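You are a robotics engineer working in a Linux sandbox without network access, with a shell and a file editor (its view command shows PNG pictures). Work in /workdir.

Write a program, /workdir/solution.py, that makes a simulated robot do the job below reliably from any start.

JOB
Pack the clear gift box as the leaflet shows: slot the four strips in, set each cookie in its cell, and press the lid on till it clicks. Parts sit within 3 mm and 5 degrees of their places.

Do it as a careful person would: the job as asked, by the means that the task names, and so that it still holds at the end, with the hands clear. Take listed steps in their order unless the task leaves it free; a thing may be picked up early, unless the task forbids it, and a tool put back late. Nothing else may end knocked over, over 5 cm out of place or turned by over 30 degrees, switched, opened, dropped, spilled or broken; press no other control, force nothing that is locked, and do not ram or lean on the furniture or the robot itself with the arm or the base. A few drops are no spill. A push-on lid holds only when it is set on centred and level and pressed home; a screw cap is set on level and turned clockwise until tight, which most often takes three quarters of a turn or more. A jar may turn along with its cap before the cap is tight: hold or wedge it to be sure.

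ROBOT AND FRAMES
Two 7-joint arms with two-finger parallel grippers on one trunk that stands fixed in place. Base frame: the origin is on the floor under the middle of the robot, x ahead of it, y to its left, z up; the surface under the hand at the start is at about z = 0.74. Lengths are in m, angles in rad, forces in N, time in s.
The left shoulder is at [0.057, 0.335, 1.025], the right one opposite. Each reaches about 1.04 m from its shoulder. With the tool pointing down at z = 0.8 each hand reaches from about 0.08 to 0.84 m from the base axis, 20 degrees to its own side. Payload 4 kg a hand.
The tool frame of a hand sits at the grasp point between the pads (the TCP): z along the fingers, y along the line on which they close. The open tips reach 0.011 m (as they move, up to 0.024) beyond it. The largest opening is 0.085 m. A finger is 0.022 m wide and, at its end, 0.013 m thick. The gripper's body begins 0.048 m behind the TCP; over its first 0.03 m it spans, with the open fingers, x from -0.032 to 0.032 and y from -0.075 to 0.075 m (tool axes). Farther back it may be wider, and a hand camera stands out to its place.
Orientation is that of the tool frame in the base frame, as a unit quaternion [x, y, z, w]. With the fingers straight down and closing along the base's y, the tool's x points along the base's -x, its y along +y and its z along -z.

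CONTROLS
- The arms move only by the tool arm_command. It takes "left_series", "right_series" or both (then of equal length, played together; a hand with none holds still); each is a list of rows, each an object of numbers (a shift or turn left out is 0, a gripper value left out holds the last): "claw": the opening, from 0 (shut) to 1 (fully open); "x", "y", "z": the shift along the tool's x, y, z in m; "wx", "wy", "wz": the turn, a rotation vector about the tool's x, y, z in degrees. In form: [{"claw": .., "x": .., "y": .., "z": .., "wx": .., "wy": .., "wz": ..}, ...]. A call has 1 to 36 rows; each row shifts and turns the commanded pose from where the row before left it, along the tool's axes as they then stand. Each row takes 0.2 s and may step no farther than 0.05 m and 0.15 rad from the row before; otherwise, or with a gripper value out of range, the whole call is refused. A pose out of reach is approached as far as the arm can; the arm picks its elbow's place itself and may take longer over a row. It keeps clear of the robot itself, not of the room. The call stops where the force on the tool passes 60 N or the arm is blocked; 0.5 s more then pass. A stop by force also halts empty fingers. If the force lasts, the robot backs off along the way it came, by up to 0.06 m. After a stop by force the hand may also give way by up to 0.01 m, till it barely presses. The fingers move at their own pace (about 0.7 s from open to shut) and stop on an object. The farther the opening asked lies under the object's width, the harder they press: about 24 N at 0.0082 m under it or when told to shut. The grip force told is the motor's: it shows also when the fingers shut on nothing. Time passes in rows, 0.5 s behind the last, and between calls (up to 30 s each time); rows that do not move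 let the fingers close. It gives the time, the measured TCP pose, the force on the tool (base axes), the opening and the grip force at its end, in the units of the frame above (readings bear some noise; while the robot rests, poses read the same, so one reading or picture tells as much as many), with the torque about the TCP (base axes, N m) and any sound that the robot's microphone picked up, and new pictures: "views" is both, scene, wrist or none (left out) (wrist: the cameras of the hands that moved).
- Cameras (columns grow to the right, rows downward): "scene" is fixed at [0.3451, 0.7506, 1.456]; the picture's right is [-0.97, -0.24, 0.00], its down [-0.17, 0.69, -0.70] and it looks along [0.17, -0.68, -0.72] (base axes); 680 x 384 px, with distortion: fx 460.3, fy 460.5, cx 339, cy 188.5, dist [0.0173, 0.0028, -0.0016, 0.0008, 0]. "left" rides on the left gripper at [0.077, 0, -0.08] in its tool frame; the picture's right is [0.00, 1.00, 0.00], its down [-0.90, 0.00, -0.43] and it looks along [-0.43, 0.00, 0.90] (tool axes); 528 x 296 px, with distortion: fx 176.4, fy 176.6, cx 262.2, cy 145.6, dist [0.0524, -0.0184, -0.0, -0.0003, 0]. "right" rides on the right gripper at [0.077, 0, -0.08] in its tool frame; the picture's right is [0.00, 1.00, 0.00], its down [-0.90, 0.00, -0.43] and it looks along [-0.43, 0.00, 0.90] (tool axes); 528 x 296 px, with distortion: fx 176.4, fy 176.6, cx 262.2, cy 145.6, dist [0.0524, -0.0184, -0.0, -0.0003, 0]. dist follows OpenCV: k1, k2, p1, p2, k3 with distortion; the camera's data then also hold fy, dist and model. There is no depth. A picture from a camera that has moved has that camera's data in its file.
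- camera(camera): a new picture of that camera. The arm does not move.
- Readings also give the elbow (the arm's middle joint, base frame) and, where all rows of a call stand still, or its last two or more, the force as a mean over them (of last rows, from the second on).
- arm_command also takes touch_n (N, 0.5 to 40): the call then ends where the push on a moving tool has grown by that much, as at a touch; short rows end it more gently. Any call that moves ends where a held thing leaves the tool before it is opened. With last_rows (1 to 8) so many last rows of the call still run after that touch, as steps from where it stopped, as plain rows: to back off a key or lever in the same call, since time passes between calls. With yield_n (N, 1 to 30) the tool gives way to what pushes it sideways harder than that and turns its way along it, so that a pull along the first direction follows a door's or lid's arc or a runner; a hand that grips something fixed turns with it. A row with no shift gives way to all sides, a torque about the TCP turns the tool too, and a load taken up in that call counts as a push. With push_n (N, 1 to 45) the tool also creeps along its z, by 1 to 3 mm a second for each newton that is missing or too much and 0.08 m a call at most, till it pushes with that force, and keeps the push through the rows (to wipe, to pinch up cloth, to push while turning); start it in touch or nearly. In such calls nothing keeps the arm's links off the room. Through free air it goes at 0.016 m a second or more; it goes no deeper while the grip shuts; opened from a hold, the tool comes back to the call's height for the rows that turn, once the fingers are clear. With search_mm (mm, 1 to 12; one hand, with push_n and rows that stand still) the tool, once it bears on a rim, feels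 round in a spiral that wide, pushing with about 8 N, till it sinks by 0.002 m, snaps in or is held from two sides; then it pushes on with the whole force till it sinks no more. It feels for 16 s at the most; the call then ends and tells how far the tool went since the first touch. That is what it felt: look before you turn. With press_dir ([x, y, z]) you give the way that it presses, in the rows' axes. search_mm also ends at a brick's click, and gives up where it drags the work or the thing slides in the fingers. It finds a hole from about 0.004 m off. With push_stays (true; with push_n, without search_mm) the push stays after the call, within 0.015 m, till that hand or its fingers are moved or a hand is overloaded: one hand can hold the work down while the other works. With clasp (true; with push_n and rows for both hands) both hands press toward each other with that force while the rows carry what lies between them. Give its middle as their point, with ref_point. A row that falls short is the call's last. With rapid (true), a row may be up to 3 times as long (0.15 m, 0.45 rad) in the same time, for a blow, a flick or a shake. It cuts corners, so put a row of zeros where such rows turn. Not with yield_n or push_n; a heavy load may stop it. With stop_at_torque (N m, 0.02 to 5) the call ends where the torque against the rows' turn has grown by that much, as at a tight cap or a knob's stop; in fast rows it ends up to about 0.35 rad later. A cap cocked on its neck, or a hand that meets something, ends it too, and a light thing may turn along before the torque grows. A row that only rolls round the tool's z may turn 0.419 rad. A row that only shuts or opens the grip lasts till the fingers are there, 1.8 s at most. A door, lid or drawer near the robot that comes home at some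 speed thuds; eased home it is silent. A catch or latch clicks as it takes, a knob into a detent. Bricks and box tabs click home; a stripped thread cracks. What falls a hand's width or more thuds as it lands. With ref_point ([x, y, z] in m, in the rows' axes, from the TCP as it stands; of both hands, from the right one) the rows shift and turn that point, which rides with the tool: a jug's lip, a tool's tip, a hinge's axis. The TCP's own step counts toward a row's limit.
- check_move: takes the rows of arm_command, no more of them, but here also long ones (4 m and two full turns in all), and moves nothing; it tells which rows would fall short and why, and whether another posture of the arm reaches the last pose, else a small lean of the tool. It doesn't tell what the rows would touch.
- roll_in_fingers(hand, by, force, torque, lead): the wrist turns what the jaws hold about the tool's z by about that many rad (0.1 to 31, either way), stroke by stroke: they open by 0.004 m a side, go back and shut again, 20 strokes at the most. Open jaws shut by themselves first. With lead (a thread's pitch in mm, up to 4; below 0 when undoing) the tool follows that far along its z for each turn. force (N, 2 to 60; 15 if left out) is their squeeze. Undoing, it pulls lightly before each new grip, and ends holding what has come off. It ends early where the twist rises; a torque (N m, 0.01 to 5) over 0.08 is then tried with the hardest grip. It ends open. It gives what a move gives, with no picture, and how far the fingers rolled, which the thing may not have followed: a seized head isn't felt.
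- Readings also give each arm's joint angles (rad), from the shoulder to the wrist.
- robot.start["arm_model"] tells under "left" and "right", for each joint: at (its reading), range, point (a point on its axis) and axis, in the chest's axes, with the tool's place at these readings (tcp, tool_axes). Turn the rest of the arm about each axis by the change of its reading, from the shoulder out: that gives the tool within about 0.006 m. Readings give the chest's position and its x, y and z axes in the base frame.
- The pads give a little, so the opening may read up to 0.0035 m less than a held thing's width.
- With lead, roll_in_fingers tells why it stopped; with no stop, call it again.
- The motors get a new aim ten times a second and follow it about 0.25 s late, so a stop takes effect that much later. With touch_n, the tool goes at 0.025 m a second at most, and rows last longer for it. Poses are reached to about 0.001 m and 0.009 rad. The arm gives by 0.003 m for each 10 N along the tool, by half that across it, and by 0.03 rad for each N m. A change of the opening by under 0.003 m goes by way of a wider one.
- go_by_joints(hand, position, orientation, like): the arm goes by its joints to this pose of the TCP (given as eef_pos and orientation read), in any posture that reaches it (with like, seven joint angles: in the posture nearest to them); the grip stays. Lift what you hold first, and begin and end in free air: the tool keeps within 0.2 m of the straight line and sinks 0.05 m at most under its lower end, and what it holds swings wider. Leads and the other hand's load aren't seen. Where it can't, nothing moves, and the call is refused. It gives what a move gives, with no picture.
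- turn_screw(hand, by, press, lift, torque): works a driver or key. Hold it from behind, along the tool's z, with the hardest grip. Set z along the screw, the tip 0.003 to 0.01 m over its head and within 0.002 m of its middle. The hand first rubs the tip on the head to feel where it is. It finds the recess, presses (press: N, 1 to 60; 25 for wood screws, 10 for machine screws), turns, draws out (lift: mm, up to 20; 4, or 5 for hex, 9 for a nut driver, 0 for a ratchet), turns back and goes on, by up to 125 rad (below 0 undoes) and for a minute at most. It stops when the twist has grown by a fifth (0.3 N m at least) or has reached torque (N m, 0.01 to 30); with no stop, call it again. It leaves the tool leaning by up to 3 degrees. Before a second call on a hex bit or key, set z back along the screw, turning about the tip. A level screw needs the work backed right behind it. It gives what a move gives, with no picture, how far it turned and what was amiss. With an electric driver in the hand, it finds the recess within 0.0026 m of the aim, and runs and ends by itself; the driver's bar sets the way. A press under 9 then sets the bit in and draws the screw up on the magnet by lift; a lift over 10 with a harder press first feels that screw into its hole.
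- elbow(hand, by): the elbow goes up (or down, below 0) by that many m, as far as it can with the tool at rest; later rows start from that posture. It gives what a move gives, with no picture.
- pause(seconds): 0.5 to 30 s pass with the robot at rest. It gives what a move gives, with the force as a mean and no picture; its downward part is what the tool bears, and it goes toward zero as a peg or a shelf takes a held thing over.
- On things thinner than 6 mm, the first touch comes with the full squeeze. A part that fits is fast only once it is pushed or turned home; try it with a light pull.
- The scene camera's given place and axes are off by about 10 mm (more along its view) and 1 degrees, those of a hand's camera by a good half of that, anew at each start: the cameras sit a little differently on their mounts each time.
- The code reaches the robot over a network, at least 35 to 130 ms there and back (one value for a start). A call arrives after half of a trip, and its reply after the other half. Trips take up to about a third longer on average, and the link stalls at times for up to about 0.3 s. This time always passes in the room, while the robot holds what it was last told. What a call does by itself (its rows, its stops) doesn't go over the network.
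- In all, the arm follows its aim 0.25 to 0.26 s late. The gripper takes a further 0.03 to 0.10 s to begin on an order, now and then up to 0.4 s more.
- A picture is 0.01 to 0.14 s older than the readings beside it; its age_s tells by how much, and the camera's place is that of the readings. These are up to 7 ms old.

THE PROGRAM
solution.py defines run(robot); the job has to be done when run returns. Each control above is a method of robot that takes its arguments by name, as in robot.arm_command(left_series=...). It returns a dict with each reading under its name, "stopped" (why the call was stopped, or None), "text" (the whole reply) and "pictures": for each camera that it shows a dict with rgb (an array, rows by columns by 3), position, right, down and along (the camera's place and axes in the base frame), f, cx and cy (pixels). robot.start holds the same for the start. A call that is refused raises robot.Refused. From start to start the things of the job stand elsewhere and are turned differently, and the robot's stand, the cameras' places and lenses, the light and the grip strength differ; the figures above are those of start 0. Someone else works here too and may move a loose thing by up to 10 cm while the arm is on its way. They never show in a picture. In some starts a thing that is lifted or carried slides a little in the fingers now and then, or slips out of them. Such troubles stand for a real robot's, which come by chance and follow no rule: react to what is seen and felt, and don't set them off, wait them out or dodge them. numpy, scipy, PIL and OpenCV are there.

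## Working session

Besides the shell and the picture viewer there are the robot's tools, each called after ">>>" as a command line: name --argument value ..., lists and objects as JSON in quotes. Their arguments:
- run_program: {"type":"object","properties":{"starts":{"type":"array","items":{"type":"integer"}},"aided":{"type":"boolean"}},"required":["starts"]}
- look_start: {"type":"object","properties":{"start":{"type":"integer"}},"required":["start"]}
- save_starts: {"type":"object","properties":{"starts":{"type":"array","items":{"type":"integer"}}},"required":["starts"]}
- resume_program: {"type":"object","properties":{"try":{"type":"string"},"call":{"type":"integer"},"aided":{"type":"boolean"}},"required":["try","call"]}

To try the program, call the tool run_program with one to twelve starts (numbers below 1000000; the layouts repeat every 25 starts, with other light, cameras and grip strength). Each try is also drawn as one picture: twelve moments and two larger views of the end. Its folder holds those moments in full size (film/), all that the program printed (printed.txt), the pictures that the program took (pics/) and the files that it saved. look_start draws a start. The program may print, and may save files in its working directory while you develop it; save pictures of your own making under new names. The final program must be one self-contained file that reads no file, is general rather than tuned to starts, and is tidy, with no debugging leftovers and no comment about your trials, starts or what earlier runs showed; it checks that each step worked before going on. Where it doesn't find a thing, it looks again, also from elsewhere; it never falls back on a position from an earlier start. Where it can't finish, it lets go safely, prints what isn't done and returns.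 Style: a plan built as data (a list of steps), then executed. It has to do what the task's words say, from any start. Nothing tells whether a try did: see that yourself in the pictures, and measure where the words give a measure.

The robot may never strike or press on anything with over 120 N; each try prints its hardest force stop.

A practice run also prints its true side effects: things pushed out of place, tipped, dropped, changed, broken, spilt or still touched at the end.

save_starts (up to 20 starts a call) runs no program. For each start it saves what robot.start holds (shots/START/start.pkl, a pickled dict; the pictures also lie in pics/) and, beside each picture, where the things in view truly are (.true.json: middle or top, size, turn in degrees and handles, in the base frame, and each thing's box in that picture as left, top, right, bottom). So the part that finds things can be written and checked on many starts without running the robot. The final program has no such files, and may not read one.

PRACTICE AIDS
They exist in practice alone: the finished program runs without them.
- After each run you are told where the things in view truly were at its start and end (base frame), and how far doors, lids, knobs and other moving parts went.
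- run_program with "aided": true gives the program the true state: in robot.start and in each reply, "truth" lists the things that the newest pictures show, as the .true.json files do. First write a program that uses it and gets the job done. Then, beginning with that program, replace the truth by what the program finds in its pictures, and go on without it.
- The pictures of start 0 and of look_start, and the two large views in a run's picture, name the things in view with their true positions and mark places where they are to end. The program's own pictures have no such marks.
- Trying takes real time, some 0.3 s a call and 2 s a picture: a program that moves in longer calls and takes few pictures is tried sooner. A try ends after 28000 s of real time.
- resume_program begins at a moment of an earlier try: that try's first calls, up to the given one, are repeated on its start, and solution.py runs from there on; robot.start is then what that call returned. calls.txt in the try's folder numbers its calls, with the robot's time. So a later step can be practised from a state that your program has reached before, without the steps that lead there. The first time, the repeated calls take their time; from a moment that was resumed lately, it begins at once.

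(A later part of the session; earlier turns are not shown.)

View /workdir/dev/m1.png

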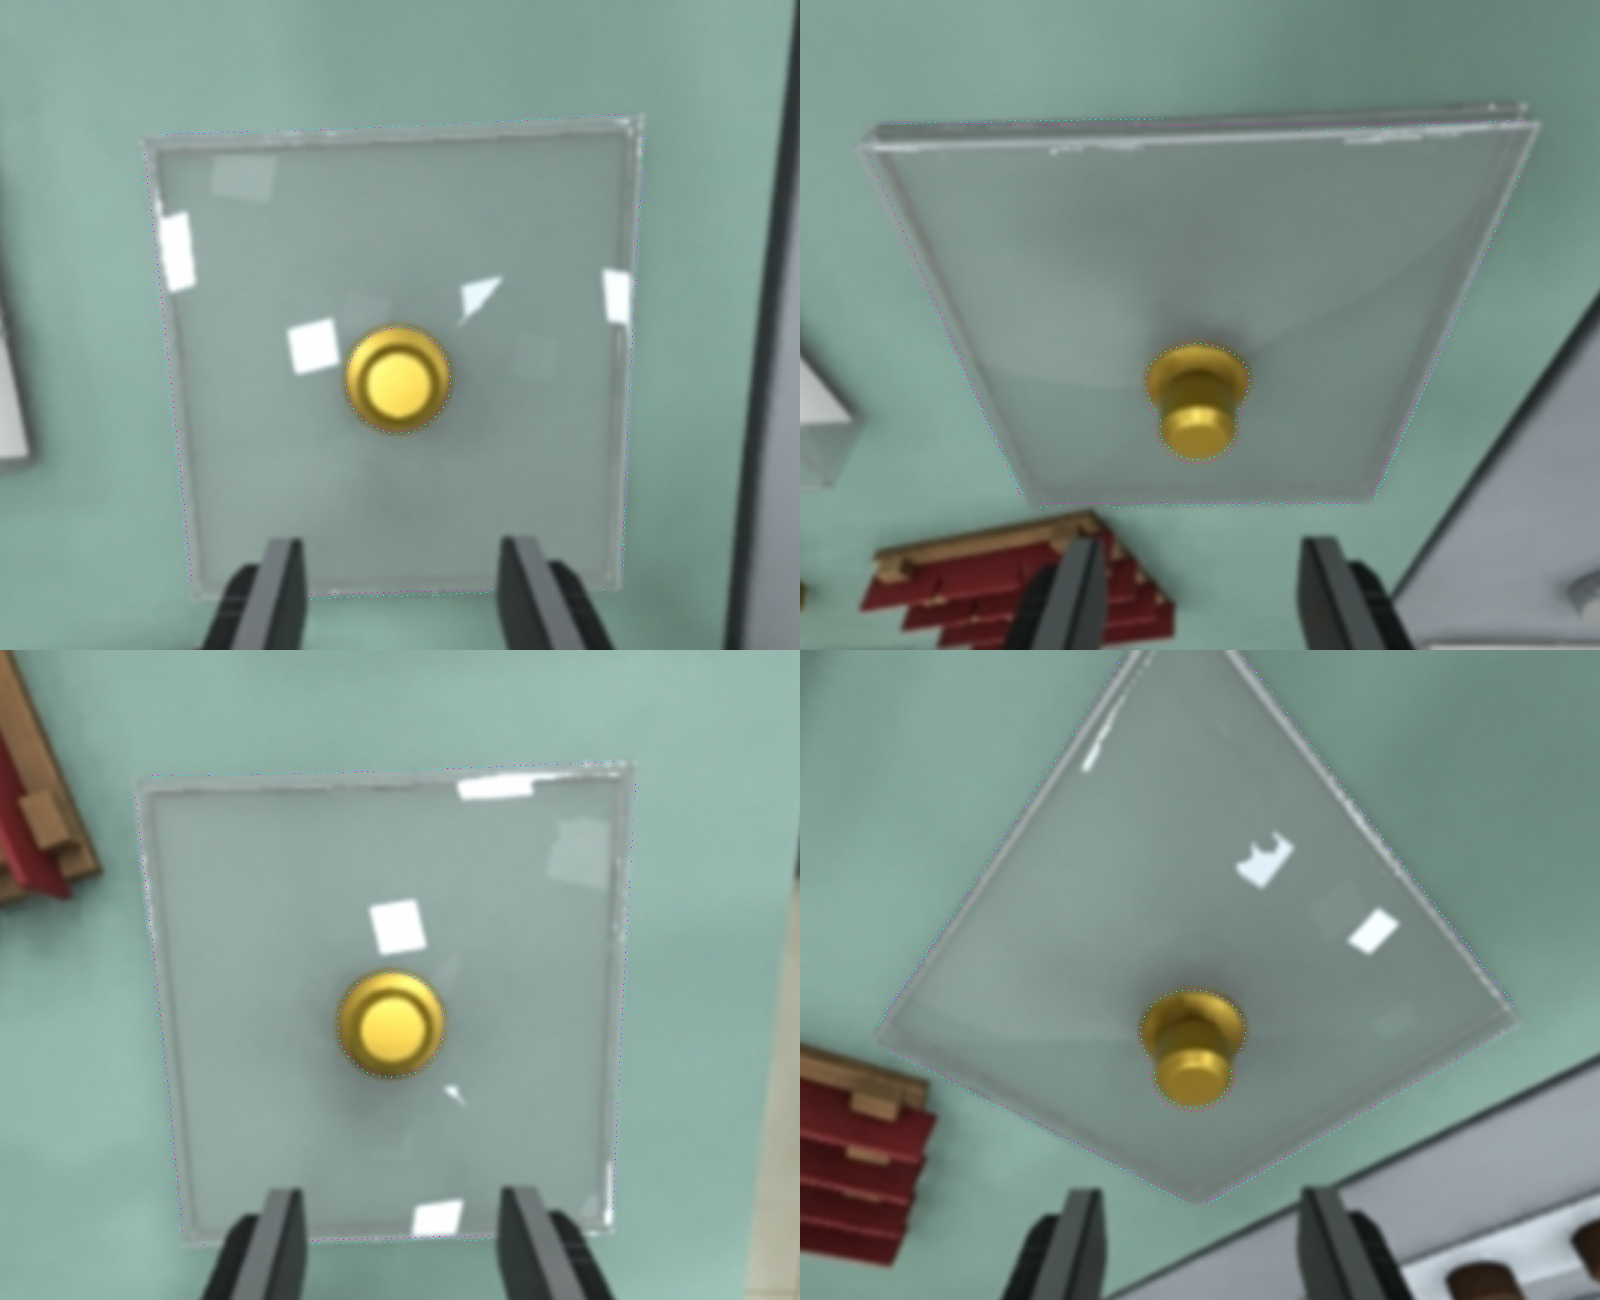

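```bash
cd /workdir/dev; ls -la . src; cat src/a_core.py
```

```text
.:
total 6804
drwxr-xr-x 3 agent agent    4096 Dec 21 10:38 .
drwxr-xr-x 7 agent agent    4096 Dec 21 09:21 ..
-rw-r--r-- 1 agent agent    2757 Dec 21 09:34 ba1.py
-rw-r--r-- 1 agent agent     905 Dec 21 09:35 ba2.py
-rw-r--r-- 1 agent agent    4161 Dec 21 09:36 ba3.py
-rw-r--r-- 1 agent agent     952 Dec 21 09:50 ba4.py
-rw-r--r-- 1 agent agent    3102 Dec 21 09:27 base.py
-rw-r--r-- 1 agent agent    2737 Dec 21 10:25 dv.py
-rw-r--r-- 1 agent agent    6143 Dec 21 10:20 exp1.py
-rw-r--r-- 1 agent agent     949 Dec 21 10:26 exp2.py
-rw-r--r-- 1 agent agent    1273 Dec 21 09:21 explore1.py
-rw-r--r-- 1 agent agent    1242 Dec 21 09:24 explore2.py
-rw-r--r-- 1 agent agent    2393 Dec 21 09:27 explore3.py
-rw-r--r-- 1 agent agent     566 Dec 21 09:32 explore4.py
-rw-r--r-- 1 agent agent    1085 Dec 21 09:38 explore5.py
-rw-r--r-- 1 agent agent     859 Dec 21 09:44 explore6.py
-rw-r--r-- 1 agent agent    1480 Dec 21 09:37 geo1.py
-rw-r--r-- 1 agent agent    1014 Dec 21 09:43 kin.py
-rw-r--r-- 1 agent agent 1421079 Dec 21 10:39 m1.png
-rw-r--r-- 1 agent agent  344365 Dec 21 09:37 m2.png
-rw-r--r-- 1 agent agent 3309015 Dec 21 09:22 m3.png
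-rw-r--r-- 1 agent agent 1752506 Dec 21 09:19 m4.png
-rw-r--r-- 1 agent agent     681 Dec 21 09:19 mont.py
-rw-r--r-- 1 agent agent     698 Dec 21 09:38 reach.py
drwxr-xr-x 2 agent agent    4096 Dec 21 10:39 src
-rw-r--r-- 1 agent agent     875 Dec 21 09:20 summ.py
-rw-r--r-- 1 agent agent     537 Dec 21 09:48 sv1.py
-rw-r--r-- 1 agent agent    1172 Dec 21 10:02 t1.py
-rw-r--r-- 1 agent agent     807 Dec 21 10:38 t2.py
-rw-r--r-- 1 agent agent     558 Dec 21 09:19 truth.py
-rw-r--r-- 1 agent agent    1418 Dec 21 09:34 vis.py
-rw-r--r-- 1 agent agent    1157 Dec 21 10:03 wrap.py
-rw-r--r-- 1 agent agent     272 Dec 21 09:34 x006.npy
-rw-r--r-- 1 agent agent     240 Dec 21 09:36 y006_0.npy
-rw-r--r-- 1 agent agent     240 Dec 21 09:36 y006_1.npy

src:
total 40
drwxr-xr-x 2 agent agent  4096 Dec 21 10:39 .
drwxr-xr-x 3 agent agent  4096 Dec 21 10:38 ..
-rw-r--r-- 1 agent agent 15890 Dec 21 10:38 a_core.py
-rw-r--r-- 1 agent agent  3155 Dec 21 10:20 b_box.py
-rw-r--r-- 1 agent agent  2625 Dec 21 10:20 c_strips.py
-rw-r--r-- 1 agent agent  3107 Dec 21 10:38 d_cookies.py
-rw-r--r-- 1 agent agent  2294 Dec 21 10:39 e_lid.py
"""Pack the clear gift box: slot in four strips, set nine cookies, press on the lid.

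A pose is [x, y, z, yaw, pitch, roll] in metres and radians.  For a hand, zero angles mean fingers
straight down with the camera behind them (toward -x); positive pitch points the fingers forward.
"""
from dataclasses import dataclass
from itertools import product
from typing import Callable

import cv2
import numpy as np
from scipy.ndimage import map_coordinates
from scipy.optimize import least_squares
from scipy.spatial.transform import Rotation

MM = 0.001
DEG = np.pi / 180
QUARTER = np.pi / 2
TABLE = 0.74

# The robot.
TOOL_AXES = np.diag([-1.0, 1.0, -1.0])
CAMERA_PLACE = np.array([-77, 0, 80]) * MM
CAMERA_TILT = 25.5 * DEG
CAMERA_AXES = np.array([[0, np.cos(CAMERA_TILT), np.sin(CAMERA_TILT)],
                        [1, 0, 0],
                        [0, np.sin(CAMERA_TILT), -np.cos(CAMERA_TILT)]])
SHOULDER = np.array([0.06, 0.335, 1.025])
ARM_REACH = 0.722
WRIST_TO_TCP = 0.3095
WRIST_TURN = (5 * DEG, 285 * DEG)
POSTURE = [-0.4, 0.55, -0.7, 1.4, 0.35, 1.4, 1.1]
WIDEST = 85 * MM
TRAVEL = TABLE + 95 * MM


class Setback(Exception):
    """A step did not come off and has to be begun afresh."""


# ---------------------------------------------------------------- poses

def pose_of(x=0.0, y=0.0, z=0.0, yaw=0.0, pitch=0.0, roll=0.0):
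    return np.array([x, y, z, yaw, pitch, roll], float)


def axes_of(pose):
    return Rotation.from_euler("ZYX", pose[3:6] * [1, -1, 1]).as_matrix()


def nearest_angle(angle, near, period=2 * np.pi):
    return angle + period * np.round((near - angle) / period)


def pose_from(place, axes, near_yaw=0.0):
    yaw, pitch, roll = Rotation.from_matrix(axes).as_euler("ZYX")
    return np.r_[place, nearest_angle(yaw, near_yaw), -pitch, roll]


def carry(pose, points):
    """Points given in a body's frame, in the frame in which its pose is given."""
    return pose[:3] + np.asarray(points) @ axes_of(pose).T


def local(pose, points):
    return (np.asarray(points) - pose[:3]) @ axes_of(pose)


def compose(first, second):
    return pose_from(carry(first, second[:3]), axes_of(first) @ axes_of(second), first[3] + second[3])


def inverse(pose):
    return pose_from(local(pose, np.zeros(3)), axes_of(pose).T, -pose[3])


def at_height(pose, z):
    return np.r_[pose[:2], z, pose[3:]]


def apart(first, second):
    return float(np.hypot(*(first[:2] - second[:2])))


def block(*spans):
    """The corners of a block from its spans in x, y and z."""
    return np.array(list(product(*spans)), float)


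def lathe(*profile):
    """The corners of a round body from its radii and heights in millimetres."""
    turns = np.linspace(0, 2 * np.pi, 36, endpoint=False)
    return np.array([(radius * np.cos(turn), radius * np.sin(turn), z) for radius, z in profile for turn in turns]) * MM


def fingertip(opening):
    """How far the fingertips reach beyond the TCP at an opening."""
    return np.sqrt((57 * MM) ** 2 - (opening / 2 - 6.5 * MM) ** 2) - 32.9 * MM


# ---------------------------------------------------------------- pictures

class View:
    """A picture of a hand's camera, and the geometry that ties it to the room."""

    def __init__(self, picture, tool, opening, mount):
        self.rgb = cv2.GaussianBlur(np.float32(picture["rgb"]), (0, 0), 0.6)
        self.focal = np.array([picture["f"], picture.get("fy", picture["f"])])
        self.middle = np.array([picture["cx"], picture["cy"]])
        self.distortion = np.array(picture.get("dist", np.zeros(5)))
        self.tool, self.opening = tool, opening
        self.remount(mount)
        self.clear = self.beside_fingers()

    def remount(self, mount):
        """Place the camera; mount is its shift and turn from the nominal seat on the hand."""
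        self.mount = mount
        self.eye = carry(self.tool, CAMERA_PLACE + mount[:3])
        self.axes = axes_of(self.tool) @ Rotation.from_rotvec(mount[3:]).as_matrix() @ CAMERA_AXES

    def slopes(self, points):
        seen = (points - self.eye) @ self.axes
        return seen[..., :2] / np.maximum(seen[..., 2:], 1e-3)

    def pixels(self, points):
        x, y = np.moveaxis(np.clip(self.slopes(points), -1.8, 1.8), -1, 0)
        k1, k2, p1, p2, k3 = self.distortion
        r2 = np.minimum(x * x + y * y, 3.3)
        gain = 1 + r2 * (k1 + r2 * (k2 + r2 * k3))
        bent = [x * gain + 2 * p1 * x * y + p2 * (r2 + 2 * x * x),
                y * gain + 2 * p2 * x * y + p1 * (r2 + 2 * y * y)]
        return np.stack(bent, -1) * self.focal + self.middle

    def beside_fingers(self):
        """A mask of the pixels that the hand's own fingers leave free."""
        mask = np.ones(self.rgb.shape[:2], np.float32)
        inner, tip = self.opening / 2, -fingertip(self.opening)
        parts = [((-12, 12), (0, 14), (0, 40)), ((-14, 14), (1, 19), (36, 62)), ((-13, 13), (10, 33), (45, 62)),
                 ((-18, 18), (1 - 0.4 * inner / MM, 24), (62, 85)), ((-11, 11), (24, 62), (63, 85))]
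        for part, side in product(parts, (1, -1)):
            corners = (block(*part) * MM + [0, inner, tip]) * [1, side, 1]
            hull = cv2.convexHull(np.int32(np.round(self.pixels(carry(self.tool, corners)))))
            cv2.fillConvexPoly(mask, hull, 0)
        mask[:2] = mask[-2:] = mask[:, :2] = mask[:, -2:] = 0
        return mask

    def colours(self, pixels):
        """The colours at pixels, and whether each lies in the free part of the picture."""
        where = [pixels[..., 1], pixels[..., 0]]
        rgb = [map_coordinates(self.rgb[..., k], where, order=1, mode="nearest") for k in range(3)]
        return np.stack(rgb, -1), map_coordinates(self.clear, where, order=0) > 0.5

    def chart(self, pose, half, step):
        """The picture laid on the x-y plane of a pose: colours, free mask and the grid's points."""
        ticks = np.arange(-round(half / step), round(half / step) + 1) * step
        x, y = np.meshgrid(ticks, ticks, indexing="ij")
        points = carry(pose, np.dstack([x, y, 0 * x]))
        pixels = np.float32(self.pixels(points))
        rgb = cv2.remap(self.rgb, pixels, None, cv2.INTER_LINEAR, borderMode=cv2.BORDER_REPLICATE)
        return rgb, cv2.remap(self.clear, pixels, None, cv2.INTER_NEAREST) > 0.5, points


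@dataclass
class Shape:
    """A convex thing: its corners, how its edge stands out, and which of its outline is usable."""
    corners: np.ndarray
    contrast: Callable
    usable: Callable = None


def outline(view, shape, pose):
    """Points of the body along its outline in a view, their pixels and outward normals."""
    slopes = view.slopes(carry(pose, shape.corners))
    ring = cv2.convexHull(np.float32(slopes), returnPoints=False).ravel()
    ring = np.r_[ring, ring[0]]
    run = np.r_[0, np.cumsum(np.linalg.norm(np.diff(slopes[ring], axis=0), axis=1))] * view.focal[0]
    stations = np.linspace(0, run[-1], int(np.clip(run[-1] / 2, 24, 400)), endpoint=False) + 0.5
    points, ahead = (np.stack([np.interp(at, run, axis) for axis in shape.corners[ring].T], -1)
                     for at in (stations, stations + 0.1))
    pixels = view.pixels(carry(pose, points))
    along = view.pixels(carry(pose, ahead)) - pixels
    normals = along[:, ::-1] * [1, -1] / (np.linalg.norm(along, axis=1, keepdims=True) + 1e-12)
    keep = view.colours(pixels)[1]
    if shape.usable:
        keep &= shape.usable(points, local(pose, view.eye))
    return points[keep], pixels[keep], normals[keep]


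def find_edges(view, shape, pose, reach):
    """Search up to reach pixels across the expected outline for the thing's edge."""
    points, pixels, normals = outline(view, shape, pose)
    steps = np.arange(-reach - 1, reach + 1.1, 0.25)
    colours, free = view.colours(pixels[:, None] + steps[:, None] * normals[:, None])
    strength = shape.contrast(colours[:, :-8], colours[:, 8:]) * (free[:, :-8] & free[:, 8:])
    steps, best = steps[4:-4], strength.argmax(1)
    peak = strength.max(1, keepdims=True)
    weights = np.maximum(strength - 0.6 * peak, 0) * (abs(steps - steps[best, None]) < 2) + 1e-12
    edges = pixels + (weights @ steps / weights.sum(1))[:, None] * normals
    found = (peak[:, 0] > 1) & (best > 0) & (best < len(steps) - 1)
    return points[found], edges[found], normals[found], len(points)


def fit(views, shape, guess, spread, reaches=(8, 4, 2.5)):
    """Fit a pose to a thing's edges; gives it and the share of the outline that agrees with it.

    spread says how far the pose may be from the guess, in the thing's own axes (0: not at all).
    With six more numbers in it, the views' camera mount is fitted as well.
    """
    spread = np.array(spread, float)
    loose, mount = spread > 0, views[0].mount

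    def pose_at(scaled):
        change = np.zeros(len(spread))
        change[loose] = scaled * spread[loose]
        if len(change) > 6:
            for view in views:
                view.remount(mount + change[6:])
        return compose(guess, change[:6])

    def misses(scaled):
        pose = pose_at(scaled)
        return np.concatenate([((view.pixels(carry(pose, points)) - edges) * normals).sum(1)
                               for view, (points, edges, normals, _) in zip(views, seen)])

    scaled = np.zeros(loose.sum())
    for reach in reaches:
        seen = [find_edges(view, shape, pose_at(scaled), reach) for view in views]
        scaled = least_squares(lambda s: np.r_[misses(s), 0.3 * s], scaled, f_scale=0.5,
                               loss="soft_l1" if reach > 4 else "cauchy").x
    expected = max(sum(item[3] for item in seen), 20)
    return pose_at(scaled), (abs(misses(scaled)) < 1).sum() / expected


# ---------------------------------------------------------------- hands

def row_between(before, after):
    shift = local(before, after[:3]) @ TOOL_AXES
    turn = Rotation.from_matrix(axes_of(before).T @ axes_of(after)).as_rotvec() @ TOOL_AXES
    return dict(zip(("x", "y", "z", "wx", "wy", "wz"), np.r_[shift, turn / DEG].tolist()))


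class Hand:
    """One arm: its readings, its moves and its camera."""

    def __init__(self, robot, name):
        self.robot, self.name = robot, name
        self.side = 1 if name == "left" else -1
        self.shoulder = SHOULDER * [1, self.side, 1]
        self.mount = np.zeros(6)
        self.level = 0.0
        self.biases = []
        self.read(robot.start, 0.0)
        self.aim = self.pose.copy()

    def read(self, reply, near_yaw):
        place = np.array(reply[self.name + "_eef_pos"]) - [0, 0, self.level]
        axes = Rotation.from_quat(reply[self.name + "_orientation"]).as_matrix() @ TOOL_AXES
        self.pose = pose_from(place, axes, near_yaw)
        self.opening = reply[self.name + "_grip_width"]
        self.force = np.array(reply[self.name + "_wrist_force"])
        self.torque = np.array(reply[self.name + "_wrist_torque"])
        self.stopped = reply["stopped"]
        self.reply = reply

    def bearing(self, place):
        return np.arctan2(*(place[:2] - self.shoulder[:2])[::-1])

    def turn(self, pose):
        """How far the wrist is turned from the end of its range toward the other end."""
        return self.side * (pose[3] - self.bearing(pose))

    def overreach(self, pose):
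        return np.linalg.norm(carry(pose, [0, 0, WRIST_TO_TCP]) - self.shoulder) - ARM_REACH

    def reaches(self, pose):
        return self.overreach(pose) <= 0 and WRIST_TURN[0] <= self.turn(pose) <= WRIST_TURN[1]

    def yaws(self, place, yaw, period):
        """The yaws alike to one, by a period, that the wrist can take at a place; nearest first."""
        alike = nearest_angle(yaw, self.pose[3], period) + period * np.arange(-48, 49)
        turns = self.side * (alike - self.bearing(place))
        alike = alike[(turns >= WRIST_TURN[0]) & (turns <= WRIST_TURN[1])]
        return sorted(alike, key=lambda angle: abs(angle - self.pose[3]))

    def viewpoint(self, spot, height, yaw, pitch=0.0, roll=0.0):
        """The pose with the camera at a height over a spot, drawn in as far as the reach demands."""
        pose = pose_of(*spot[:2], TABLE + height, yaw, pitch, roll)
        pose[:3] = carry(pose, -CAMERA_PLACE)
        while self.overreach(pose) > 0:
            pose[:2] += 0.005 * (self.shoulder - pose[:3])[:2]
        return pose

    def command(self, rows, near_yaw, **options):
        self.read(self.robot.arm_command(**{self.name + "_series": rows}, **options), near_yaw)

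    def move(self, *targets, opening=None, step=0.04, **options):
        """Go through poses in straight lines, easing out at the end; True unless the arm was stopped."""
        poses = [self.aim]
        for target in targets:
            change = target - poses[-1]
            tilt = np.hypot(*change[4:])
            count = max(np.linalg.norm(change[:3]) / step, np.hypot(change[3], tilt) / 0.13, 1e-9)
            poses += list(np.linspace(poses[-1], target, int(np.ceil(count)) + 1)[1:])
        last = poses[-1] - poses[-2]
        tail = min(3 * MM / (np.linalg.norm(last[:3]) + 1e-9), 0.5)
        poses[-1:] = np.linspace(poses[-1] - tail * last, poses[-1], 7)
        rows = [row_between(before, after) for before, after in zip(poses, poses[1:])]
        if opening is not None:
            rows[0]["claw"] = float(opening / WIDEST)
        for first in range(0, len(rows), 36):
            self.command(rows[first:first + 36], poses[first:first + 37][-1][3], **options)
            if self.stopped:
                break
        self.follow(np.array(poses))
        return not self.stopped

    def follow(self, path):
        """Keep track of the pose that the arm aims at, from which the next rows will count."""
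        if self.stopped and "row's line" in self.stopped:
            path = np.linspace(path[:-1], path[1:], 30).reshape(-1, 6)
            self.aim = path[np.linalg.norm(path[:, :3] - self.pose[:3], axis=1).argmin()]
        elif self.stopped or np.linalg.norm((self.pose - path[-1])[:3]) > 8 * MM:
            self.aim = self.pose.copy()
        else:
            self.aim = path[-1] + (self.pose - path[-1]) * [0.25, 0.25, 0.25, 0.05, 0.05, 0.05]

    def go(self, *targets, **options):
        if not self.move(*targets, **options):
            raise Setback(f"the {self.name} arm was stopped: {self.stopped}")
        if np.linalg.norm((self.pose - targets[-1])[:3]) > 8 * MM:
            raise Setback(f"the {self.name} arm fell short")

    def travel(self, target, **options):
        """Go to a pose by way of the height at which the fingers clear everything."""
        stops = [at_height(self.aim, TRAVEL)] if self.aim[2] < TRAVEL - 5 * MM else []
        stops += [at_height(target, TRAVEL)] if target[2] < TRAVEL - 5 * MM else []
        self.go(*stops, target, **options)

    def grip(self, opening):
        self.command([{"claw": float(opening / WIDEST)}], self.pose[3])

    def look(self):
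        picture = self.robot.camera(camera=self.name)["pictures"][self.name]
        given = np.array([picture["right"], picture["down"], picture["along"]]).T
        tool = pose_from(self.pose[:3], given @ CAMERA_AXES.T, self.pose[3])
        self.biases.append(picture["position"] - carry(tool, CAMERA_PLACE) - [0, 0, self.level])
        tool[:3] += (self.biases[-1] - np.mean(self.biases, axis=0)) / 2
        return View(picture, tool, self.opening, self.mount)

    def take_posture(self):
        pose = pose_of(0.52, self.side * 0.33, 1.0, self.side * QUARTER, -15 * DEG)
        turned = Rotation.from_matrix(axes_of(pose) @ TOOL_AXES).as_quat()
        self.read(self.robot.go_by_joints(hand=self.name, position=pose[:3].tolist(),
                                          orientation=turned.tolist(), like=POSTURE), pose[3])
        self.aim = self.pose.copy()

    def park(self):
        pose = pose_of(0.38, self.side * 0.52, 1.0, self.side * QUARTER)
        if apart(self.pose, pose) > 0.02:
            self.travel(pose)
```

```bash
cd /workdir/dev; cat src/b_box.py src/c_strips.py src/d_cookies.py src/e_lid.py
```

```text
# ---------------------------------------------------------------- the box

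FLOOR = TABLE + 4 * MM
FLOOR_HALF = 77.2 * MM
RIM = TABLE + 36 * MM
GROOVE = 26.6 * MM
CELL = 53.3 * MM


def floor_edge(points, eye):
    """The floor's edge shows between the ribs, and only from inside its wall."""
    size = abs(points[:, :2])
    along = size.min(1)
    facing = (np.sign(points[:, :2]) * eye[:2])[np.arange(len(points)), size.argmax(1)]
    return (abs(along - GROOVE) > 13 * MM) & (along < 69 * MM) & (facing < 64 * MM)


def white_on_table(inside, outside):
    return (inside - outside)[..., 0] / 14 * (outside[..., 1] > 0.3 * inside[..., 1]) * (inside[..., 2] > 0.7 * inside[..., 0])


BOX = Shape(block((-FLOOR_HALF, FLOOR_HALF), (-FLOOR_HALF, FLOOR_HALF), (0,)), white_on_table, floor_edge)


def spot_box(view, around, half=0.3):
    """The place and yaw at which a square of the floor's size is whiter than all round it."""
    step, best = 2.5 * MM, (0.0, None)
    inner, outer, length = (round(size / step) for size in (FLOOR_HALF - 8 * MM, FLOOR_HALF + 13 * MM, 0.14))
    for yaw in np.arange(-45, 45, 3) * DEG:
        rgb, free, points = view.chart(pose_of(*around[:2], FLOOR, yaw), half, step)
        white = np.log(rgb.min(2) + 20)
        scores = []
        for axis, sign in product((0, 1), (1, -1)):
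            rise = np.roll(white, -sign * inner, axis) - np.roll(white, -sign * outer, axis)
            rise = np.clip(rise, -0.3, 0.3) * np.roll(free, -sign * outer, axis)
            scores.append(cv2.blur(rise, (length, 2) if axis == 0 else (2, length)))
        score = (np.min(scores, 0) + np.mean(scores, 0))[outer:-outer, outer:-outer]
        index = np.unravel_index(score.argmax(), score.shape)
        if score[index] > best[0]:
            best = score[index], pose_of(*points[outer:, outer:][index], yaw)
    return best[1] if best[0] > 0.25 else None


def fit_box(view, guess):
    pose, agreement = fit([view], BOX, guess, [0.01, 0.01, 0, 0.1, 0, 0])
    return pose if agreement > 0.6 else None


def calibrate(hand, box):
    """Find how the camera sits on the hand from views of the box's floor; False if they disagree."""
    views = []
    for turn, height, pitch, roll in [(20, 0.21, 5, 0), (60, 0.17, -22, 0), (100, 0.17, 0, 22),
                                      (130, 0.25, 5, 0), (160, 0.17, -10, -22), (200, 0.17, 8, 0),
                                      (240, 0.21, -22, 0)]:
        yaw = hand.bearing(box) + hand.side * turn * DEG
        spot = carry(pose_of(*box[:3], yaw), [-0.015 - 0.001 * max(pitch + 22, 0), 0, 0])
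        hand.travel(hand.viewpoint(spot, height, yaw, pitch * DEG, roll * DEG))
        views.append(hand.look())
    box, agreement = fit(views, BOX, box, [0.02, 0.02, 0.002, 0.1, 0, 0] + [0.01] * 3 + [0.015] * 3,
                         reaches=(18, 9, 4, 2.5))
    print("DEV calib", hand.name, (box * 1000).round(1), (views[0].mount * 1000).round(1), round(agreement, 2))
    if agreement < 0.85:
        return False
    hand.mount = views[0].mount
    hand.level += box[2] - FLOOR
    hand.pose[2] -= box[2] - FLOOR
    hand.aim[2] -= box[2] - FLOOR
    return True


# ---------------------------------------------------------------- strips

STRIP_HALF = 77 * MM
STRIP_HEIGHT = 24 * MM
RACK_TOP = TABLE + 32 * MM
STRIP_TOP = FLOOR + STRIP_HEIGHT
STRIP_HELD = pose_of(z=-9 * MM)
STRIP_OPENING = 20 * MM


def crimson(rgb):
    return rgb[..., 0] - 2 * rgb[..., 1] + rgb[..., 2]


def redness(rgb):
    return crimson(rgb) / (rgb.sum(-1) + 30)


def red_on_other(inside, outside):
    return (crimson(inside) - crimson(outside)) / 9 * (redness(inside) > 0.08)


STRIP = Shape(block((-STRIP_HALF, STRIP_HALF), (-1.5 * MM, 1.5 * MM), (-STRIP_HEIGHT, 0)), red_on_other)


def spot_rack(view, around, box, half=0.25):
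    """The middle of the red strips outside the box, turned along them; None if there are none."""
    rgb, free, points = view.chart(pose_of(*around[:2], RACK_TOP), half, 2 * MM)
    red = (redness(rgb) > 0.25) & free & (abs(local(box, points)[..., :2]).max(2) > 0.1)
    if red.sum() < 80:
        return None
    slopes = np.stack(np.gradient(cv2.GaussianBlur(np.float32(red), (0, 0), 1))).reshape(2, -1)
    along = np.linalg.eigh(slopes @ slopes.T)[1][:, 0]
    return pose_of(*np.median(points[red], axis=0), np.arctan2(along[1], along[0]))


def red_bars(view, around, half=0.2):
    """Rough poses of the red things of a strip's length that stand in a view."""
    rgb, free, points = view.chart(pose_of(*around[:2], RACK_TOP - STRIP_HEIGHT / 2), half, MM)
    count, labels, stats, _ = cv2.connectedComponentsWithStats(np.uint8((redness(rgb) > 0.22) & free))
    bars = []
    for label in np.flatnonzero(stats[:, cv2.CC_STAT_AREA] > 300):
        spots = points[labels == label][:, :2]
        axes = np.linalg.eigh(np.cov(spots.T))[1]
        low, high = np.percentile(spots @ axes, [0.5, 99.5], axis=0)
        width, length = high - low
        if label and 0.13 < length < 0.19 and width < 0.04:
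            bars.append(pose_of(*axes @ (low + high) / 2, RACK_TOP, np.arctan2(axes[1, 1], axes[0, 1])))
    return bars


def notches_up(view, strip):
    """Whether a strip, seen aslant, has its two notches in its upper edge."""
    gaps = []
    for depth in (3 * MM, STRIP_HEIGHT - 3 * MM):
        face = np.sign(local(strip, view.eye)[1]) * (1.5 * MM if depth > STRIP_HEIGHT / 2 else -1.5 * MM)
        along = np.arange(-10, 10.1, 0.5) * MM
        points = [[(side * GROOVE + x, face, -depth) for x in along] for side in (1, -1)]
        red = redness(view.colours(view.pixels(carry(strip, points)))[0])
        gaps.append((np.median(red, 1) - red[:, abs(along) < 4 * MM].min(1)).mean())
    print("DEV notch", np.round(gaps, 2))
    return gaps[0] > gaps[1]


# ---------------------------------------------------------------- cookies

COOKIE_WIDTH = 35 * MM
COOKIE_HEIGHT = 26 * MM
COOKIE_BODY = lathe((14.3, 0), (17.7, 12.5), (16, 17), (12.5, 21.5), (7.3, 25.3), (3, 26))
TRAY = 4 * MM


def yellow(rgb):
    return (rgb[..., 0] + rgb[..., 1]) / 2 - rgb[..., 2]


def yellowness(rgb):
    return yellow(rgb) / (rgb.sum(-1) + 30)


def yellow_on_other(inside, outside):
    return (yellow(inside) - yellow(outside)) / 7


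def dark_on_other(inside, outside):
    return (outside - inside)[..., 1] / 8 * (inside[..., 1] < 0.75 * outside[..., 1])


def any_step(inside, outside):
    return np.linalg.norm(inside - outside, axis=-1) / 12


COOKIES = {"white": Shape(COOKIE_BODY, any_step),
           "yellow": Shape(COOKIE_BODY, yellow_on_other),
           "brown": Shape(COOKIE_BODY, dark_on_other)}


def ring(radius, z, count=24):
    turns = np.linspace(0, 2 * np.pi, count, endpoint=False)
    return np.c_[radius * np.cos(turns), radius * np.sin(turns), np.full(count, z)]


def kind_of(view, pose):
    """Which cookie stands at a pose, by the colour of its dome and the mark on its top."""
    dome, free = view.colours(view.pixels(carry(pose, ring(11 * MM, 22 * MM))))
    top = view.colours(view.pixels(carry(pose, np.vstack([ring(r * MM, COOKIE_HEIGHT) for r in (0.5, 2, 3.5)]))))[0]
    dome, light = np.median(dome, axis=0), np.median(view.rgb[..., 1])
    if free.mean() < 0.8:
        return None
    if yellowness(dome) > 0.19 and redness(dome) < 0.05:
        return "yellow"
    if dome[1] < 0.5 * light and top[:, 1].max() > 2 * dome[1]:
        return "brown"
    if yellowness(dome) < 0.07 and abs(redness(dome)) < 0.04 and dome[1] > 0.8 * light and top[:, 1].min() > 0.75 * dome[1]:
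        return "white"
    return None


def round_things(view, half=0.24):
    """Poses near the point under a camera at which something of a cookie's size stands out."""
    step = 2 * MM
    rgb, free, points = view.chart(pose_of(*view.eye[:2], TABLE + 15 * MM), half, step)
    shade = cv2.GaussianBlur(np.log(rgb + 25), (0, 0), 1)
    steps = []
    for way in ring(1, 0, 16)[:, :2]:
        inner, outer = (np.roll(shade, np.int32(np.round(-way * radius / step)), (0, 1)) for radius in (12 * MM, 24 * MM))
        steps.append(np.linalg.norm(inner - outer, axis=2))
    score = cv2.GaussianBlur(np.sort(steps, axis=0)[1:7].mean(0), (0, 0), 1.5) * free
    peaks = (score == cv2.dilate(score, np.ones((13, 13)))) & (score > 0.08)
    peaks &= np.linalg.norm(points - view.eye * [1, 1, 0] - [0, 0, TABLE], axis=2) < half - 24 * MM
    return [pose_of(*point[:2], TABLE + TRAY / 2) for point in points[peaks]]


def spot_cookies(view):
    """The cookies in a view: kind, pose and how well the outline agrees."""
    found = []
    for guess in round_things(view):
        kind = kind_of(view, guess)
        if kind:
            pose, agreement = fit([view], COOKIES[kind], guess, [0.004, 0.004, 0, 0, 0, 0], (3.5, 2.5))
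            if agreement > 0.5 and kind_of(view, pose) == kind:
                found.append((kind, pose, agreement))
    return found


# ---------------------------------------------------------------- the lid

LID_HALF = 84.5 * MM
LID_TOP = TABLE + 10.5 * MM
LID_HELD = pose_of(z=-31 * MM)
KNOB_WIDTH = 27 * MM


def grey_on_table(inside, outside):
    return (crimson(inside) - crimson(outside)) / 5 * (redness(inside) < 0.06) * (yellowness(outside) < 0.08)


def lid_edge(points, eye):
    return abs(points[:, :2]).min(1) < LID_HALF - 6 * MM


LID = Shape(block((-LID_HALF, LID_HALF), (-LID_HALF, LID_HALF), (-1.5 * MM, 0)), grey_on_table, lid_edge)
KNOB = Shape(lathe((19, 0), (19, 1.5), (13.5, 27.5), (11.5, 29.5)), yellow_on_other)


def turn_lid(view, pose):
    """The lid's pose with the yaw at which its rim stands out best round the knob, and how well."""
    along = np.linspace(-70, 70, 15) * MM
    yaws = np.arange(-45, 45, 1.5) * DEG
    sides = [[carry(pose_of(yaw=yaw + side * QUARTER), np.c_[np.full(15, LID_HALF + across), along, np.zeros(15)])
              for across in (-5 * MM, 5 * MM)] for yaw, side in product(yaws, range(4))]
    colours, free = view.colours(view.pixels(carry(pose, np.array(sides))))
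    steps = np.clip(grey_on_table(colours[:, 0], colours[:, 1]), -2, 2) / 2 * free.all(1)
    scores = steps.reshape(len(yaws), -1).mean(1)
    best = (np.roll(scores, 1) + scores + np.roll(scores, -1)).argmax()
    return compose(pose, pose_of(yaw=yaws[best])), scores[best]


def spot_lid(view, around, box, half=0.25):
    """The pose of the lid on the table, found by its golden knob; None if it is not in view."""
    rgb, free, points = view.chart(pose_of(*around[:2], LID_TOP + 12 * MM), half, 2 * MM)
    gold = (yellowness(rgb) > 0.17) & free & (abs(local(box, points)[..., :2]).max(2) > 0.1)
    count, labels, stats, _ = cv2.connectedComponentsWithStats(cv2.morphologyEx(np.uint8(gold), cv2.MORPH_CLOSE, np.ones((3, 3))))
    lids = []
    for label in range(1, count):
        if 120 < stats[label, cv2.CC_STAT_AREA] < 700:
            guess = pose_of(*points[labels == label].mean(0)[:2], LID_TOP)
            lids.append(turn_lid(view, fit([view], KNOB, guess, [0.005, 0.005, 0, 0, 0, 0], (5, 2.5))[0]))
    lid, score = max(lids, key=lambda item: item[1], default=(None, 0))
    print("DEV lid scores", [round(item[1], 2) for item in lids])
    return lid if score > 0.3 else None
```

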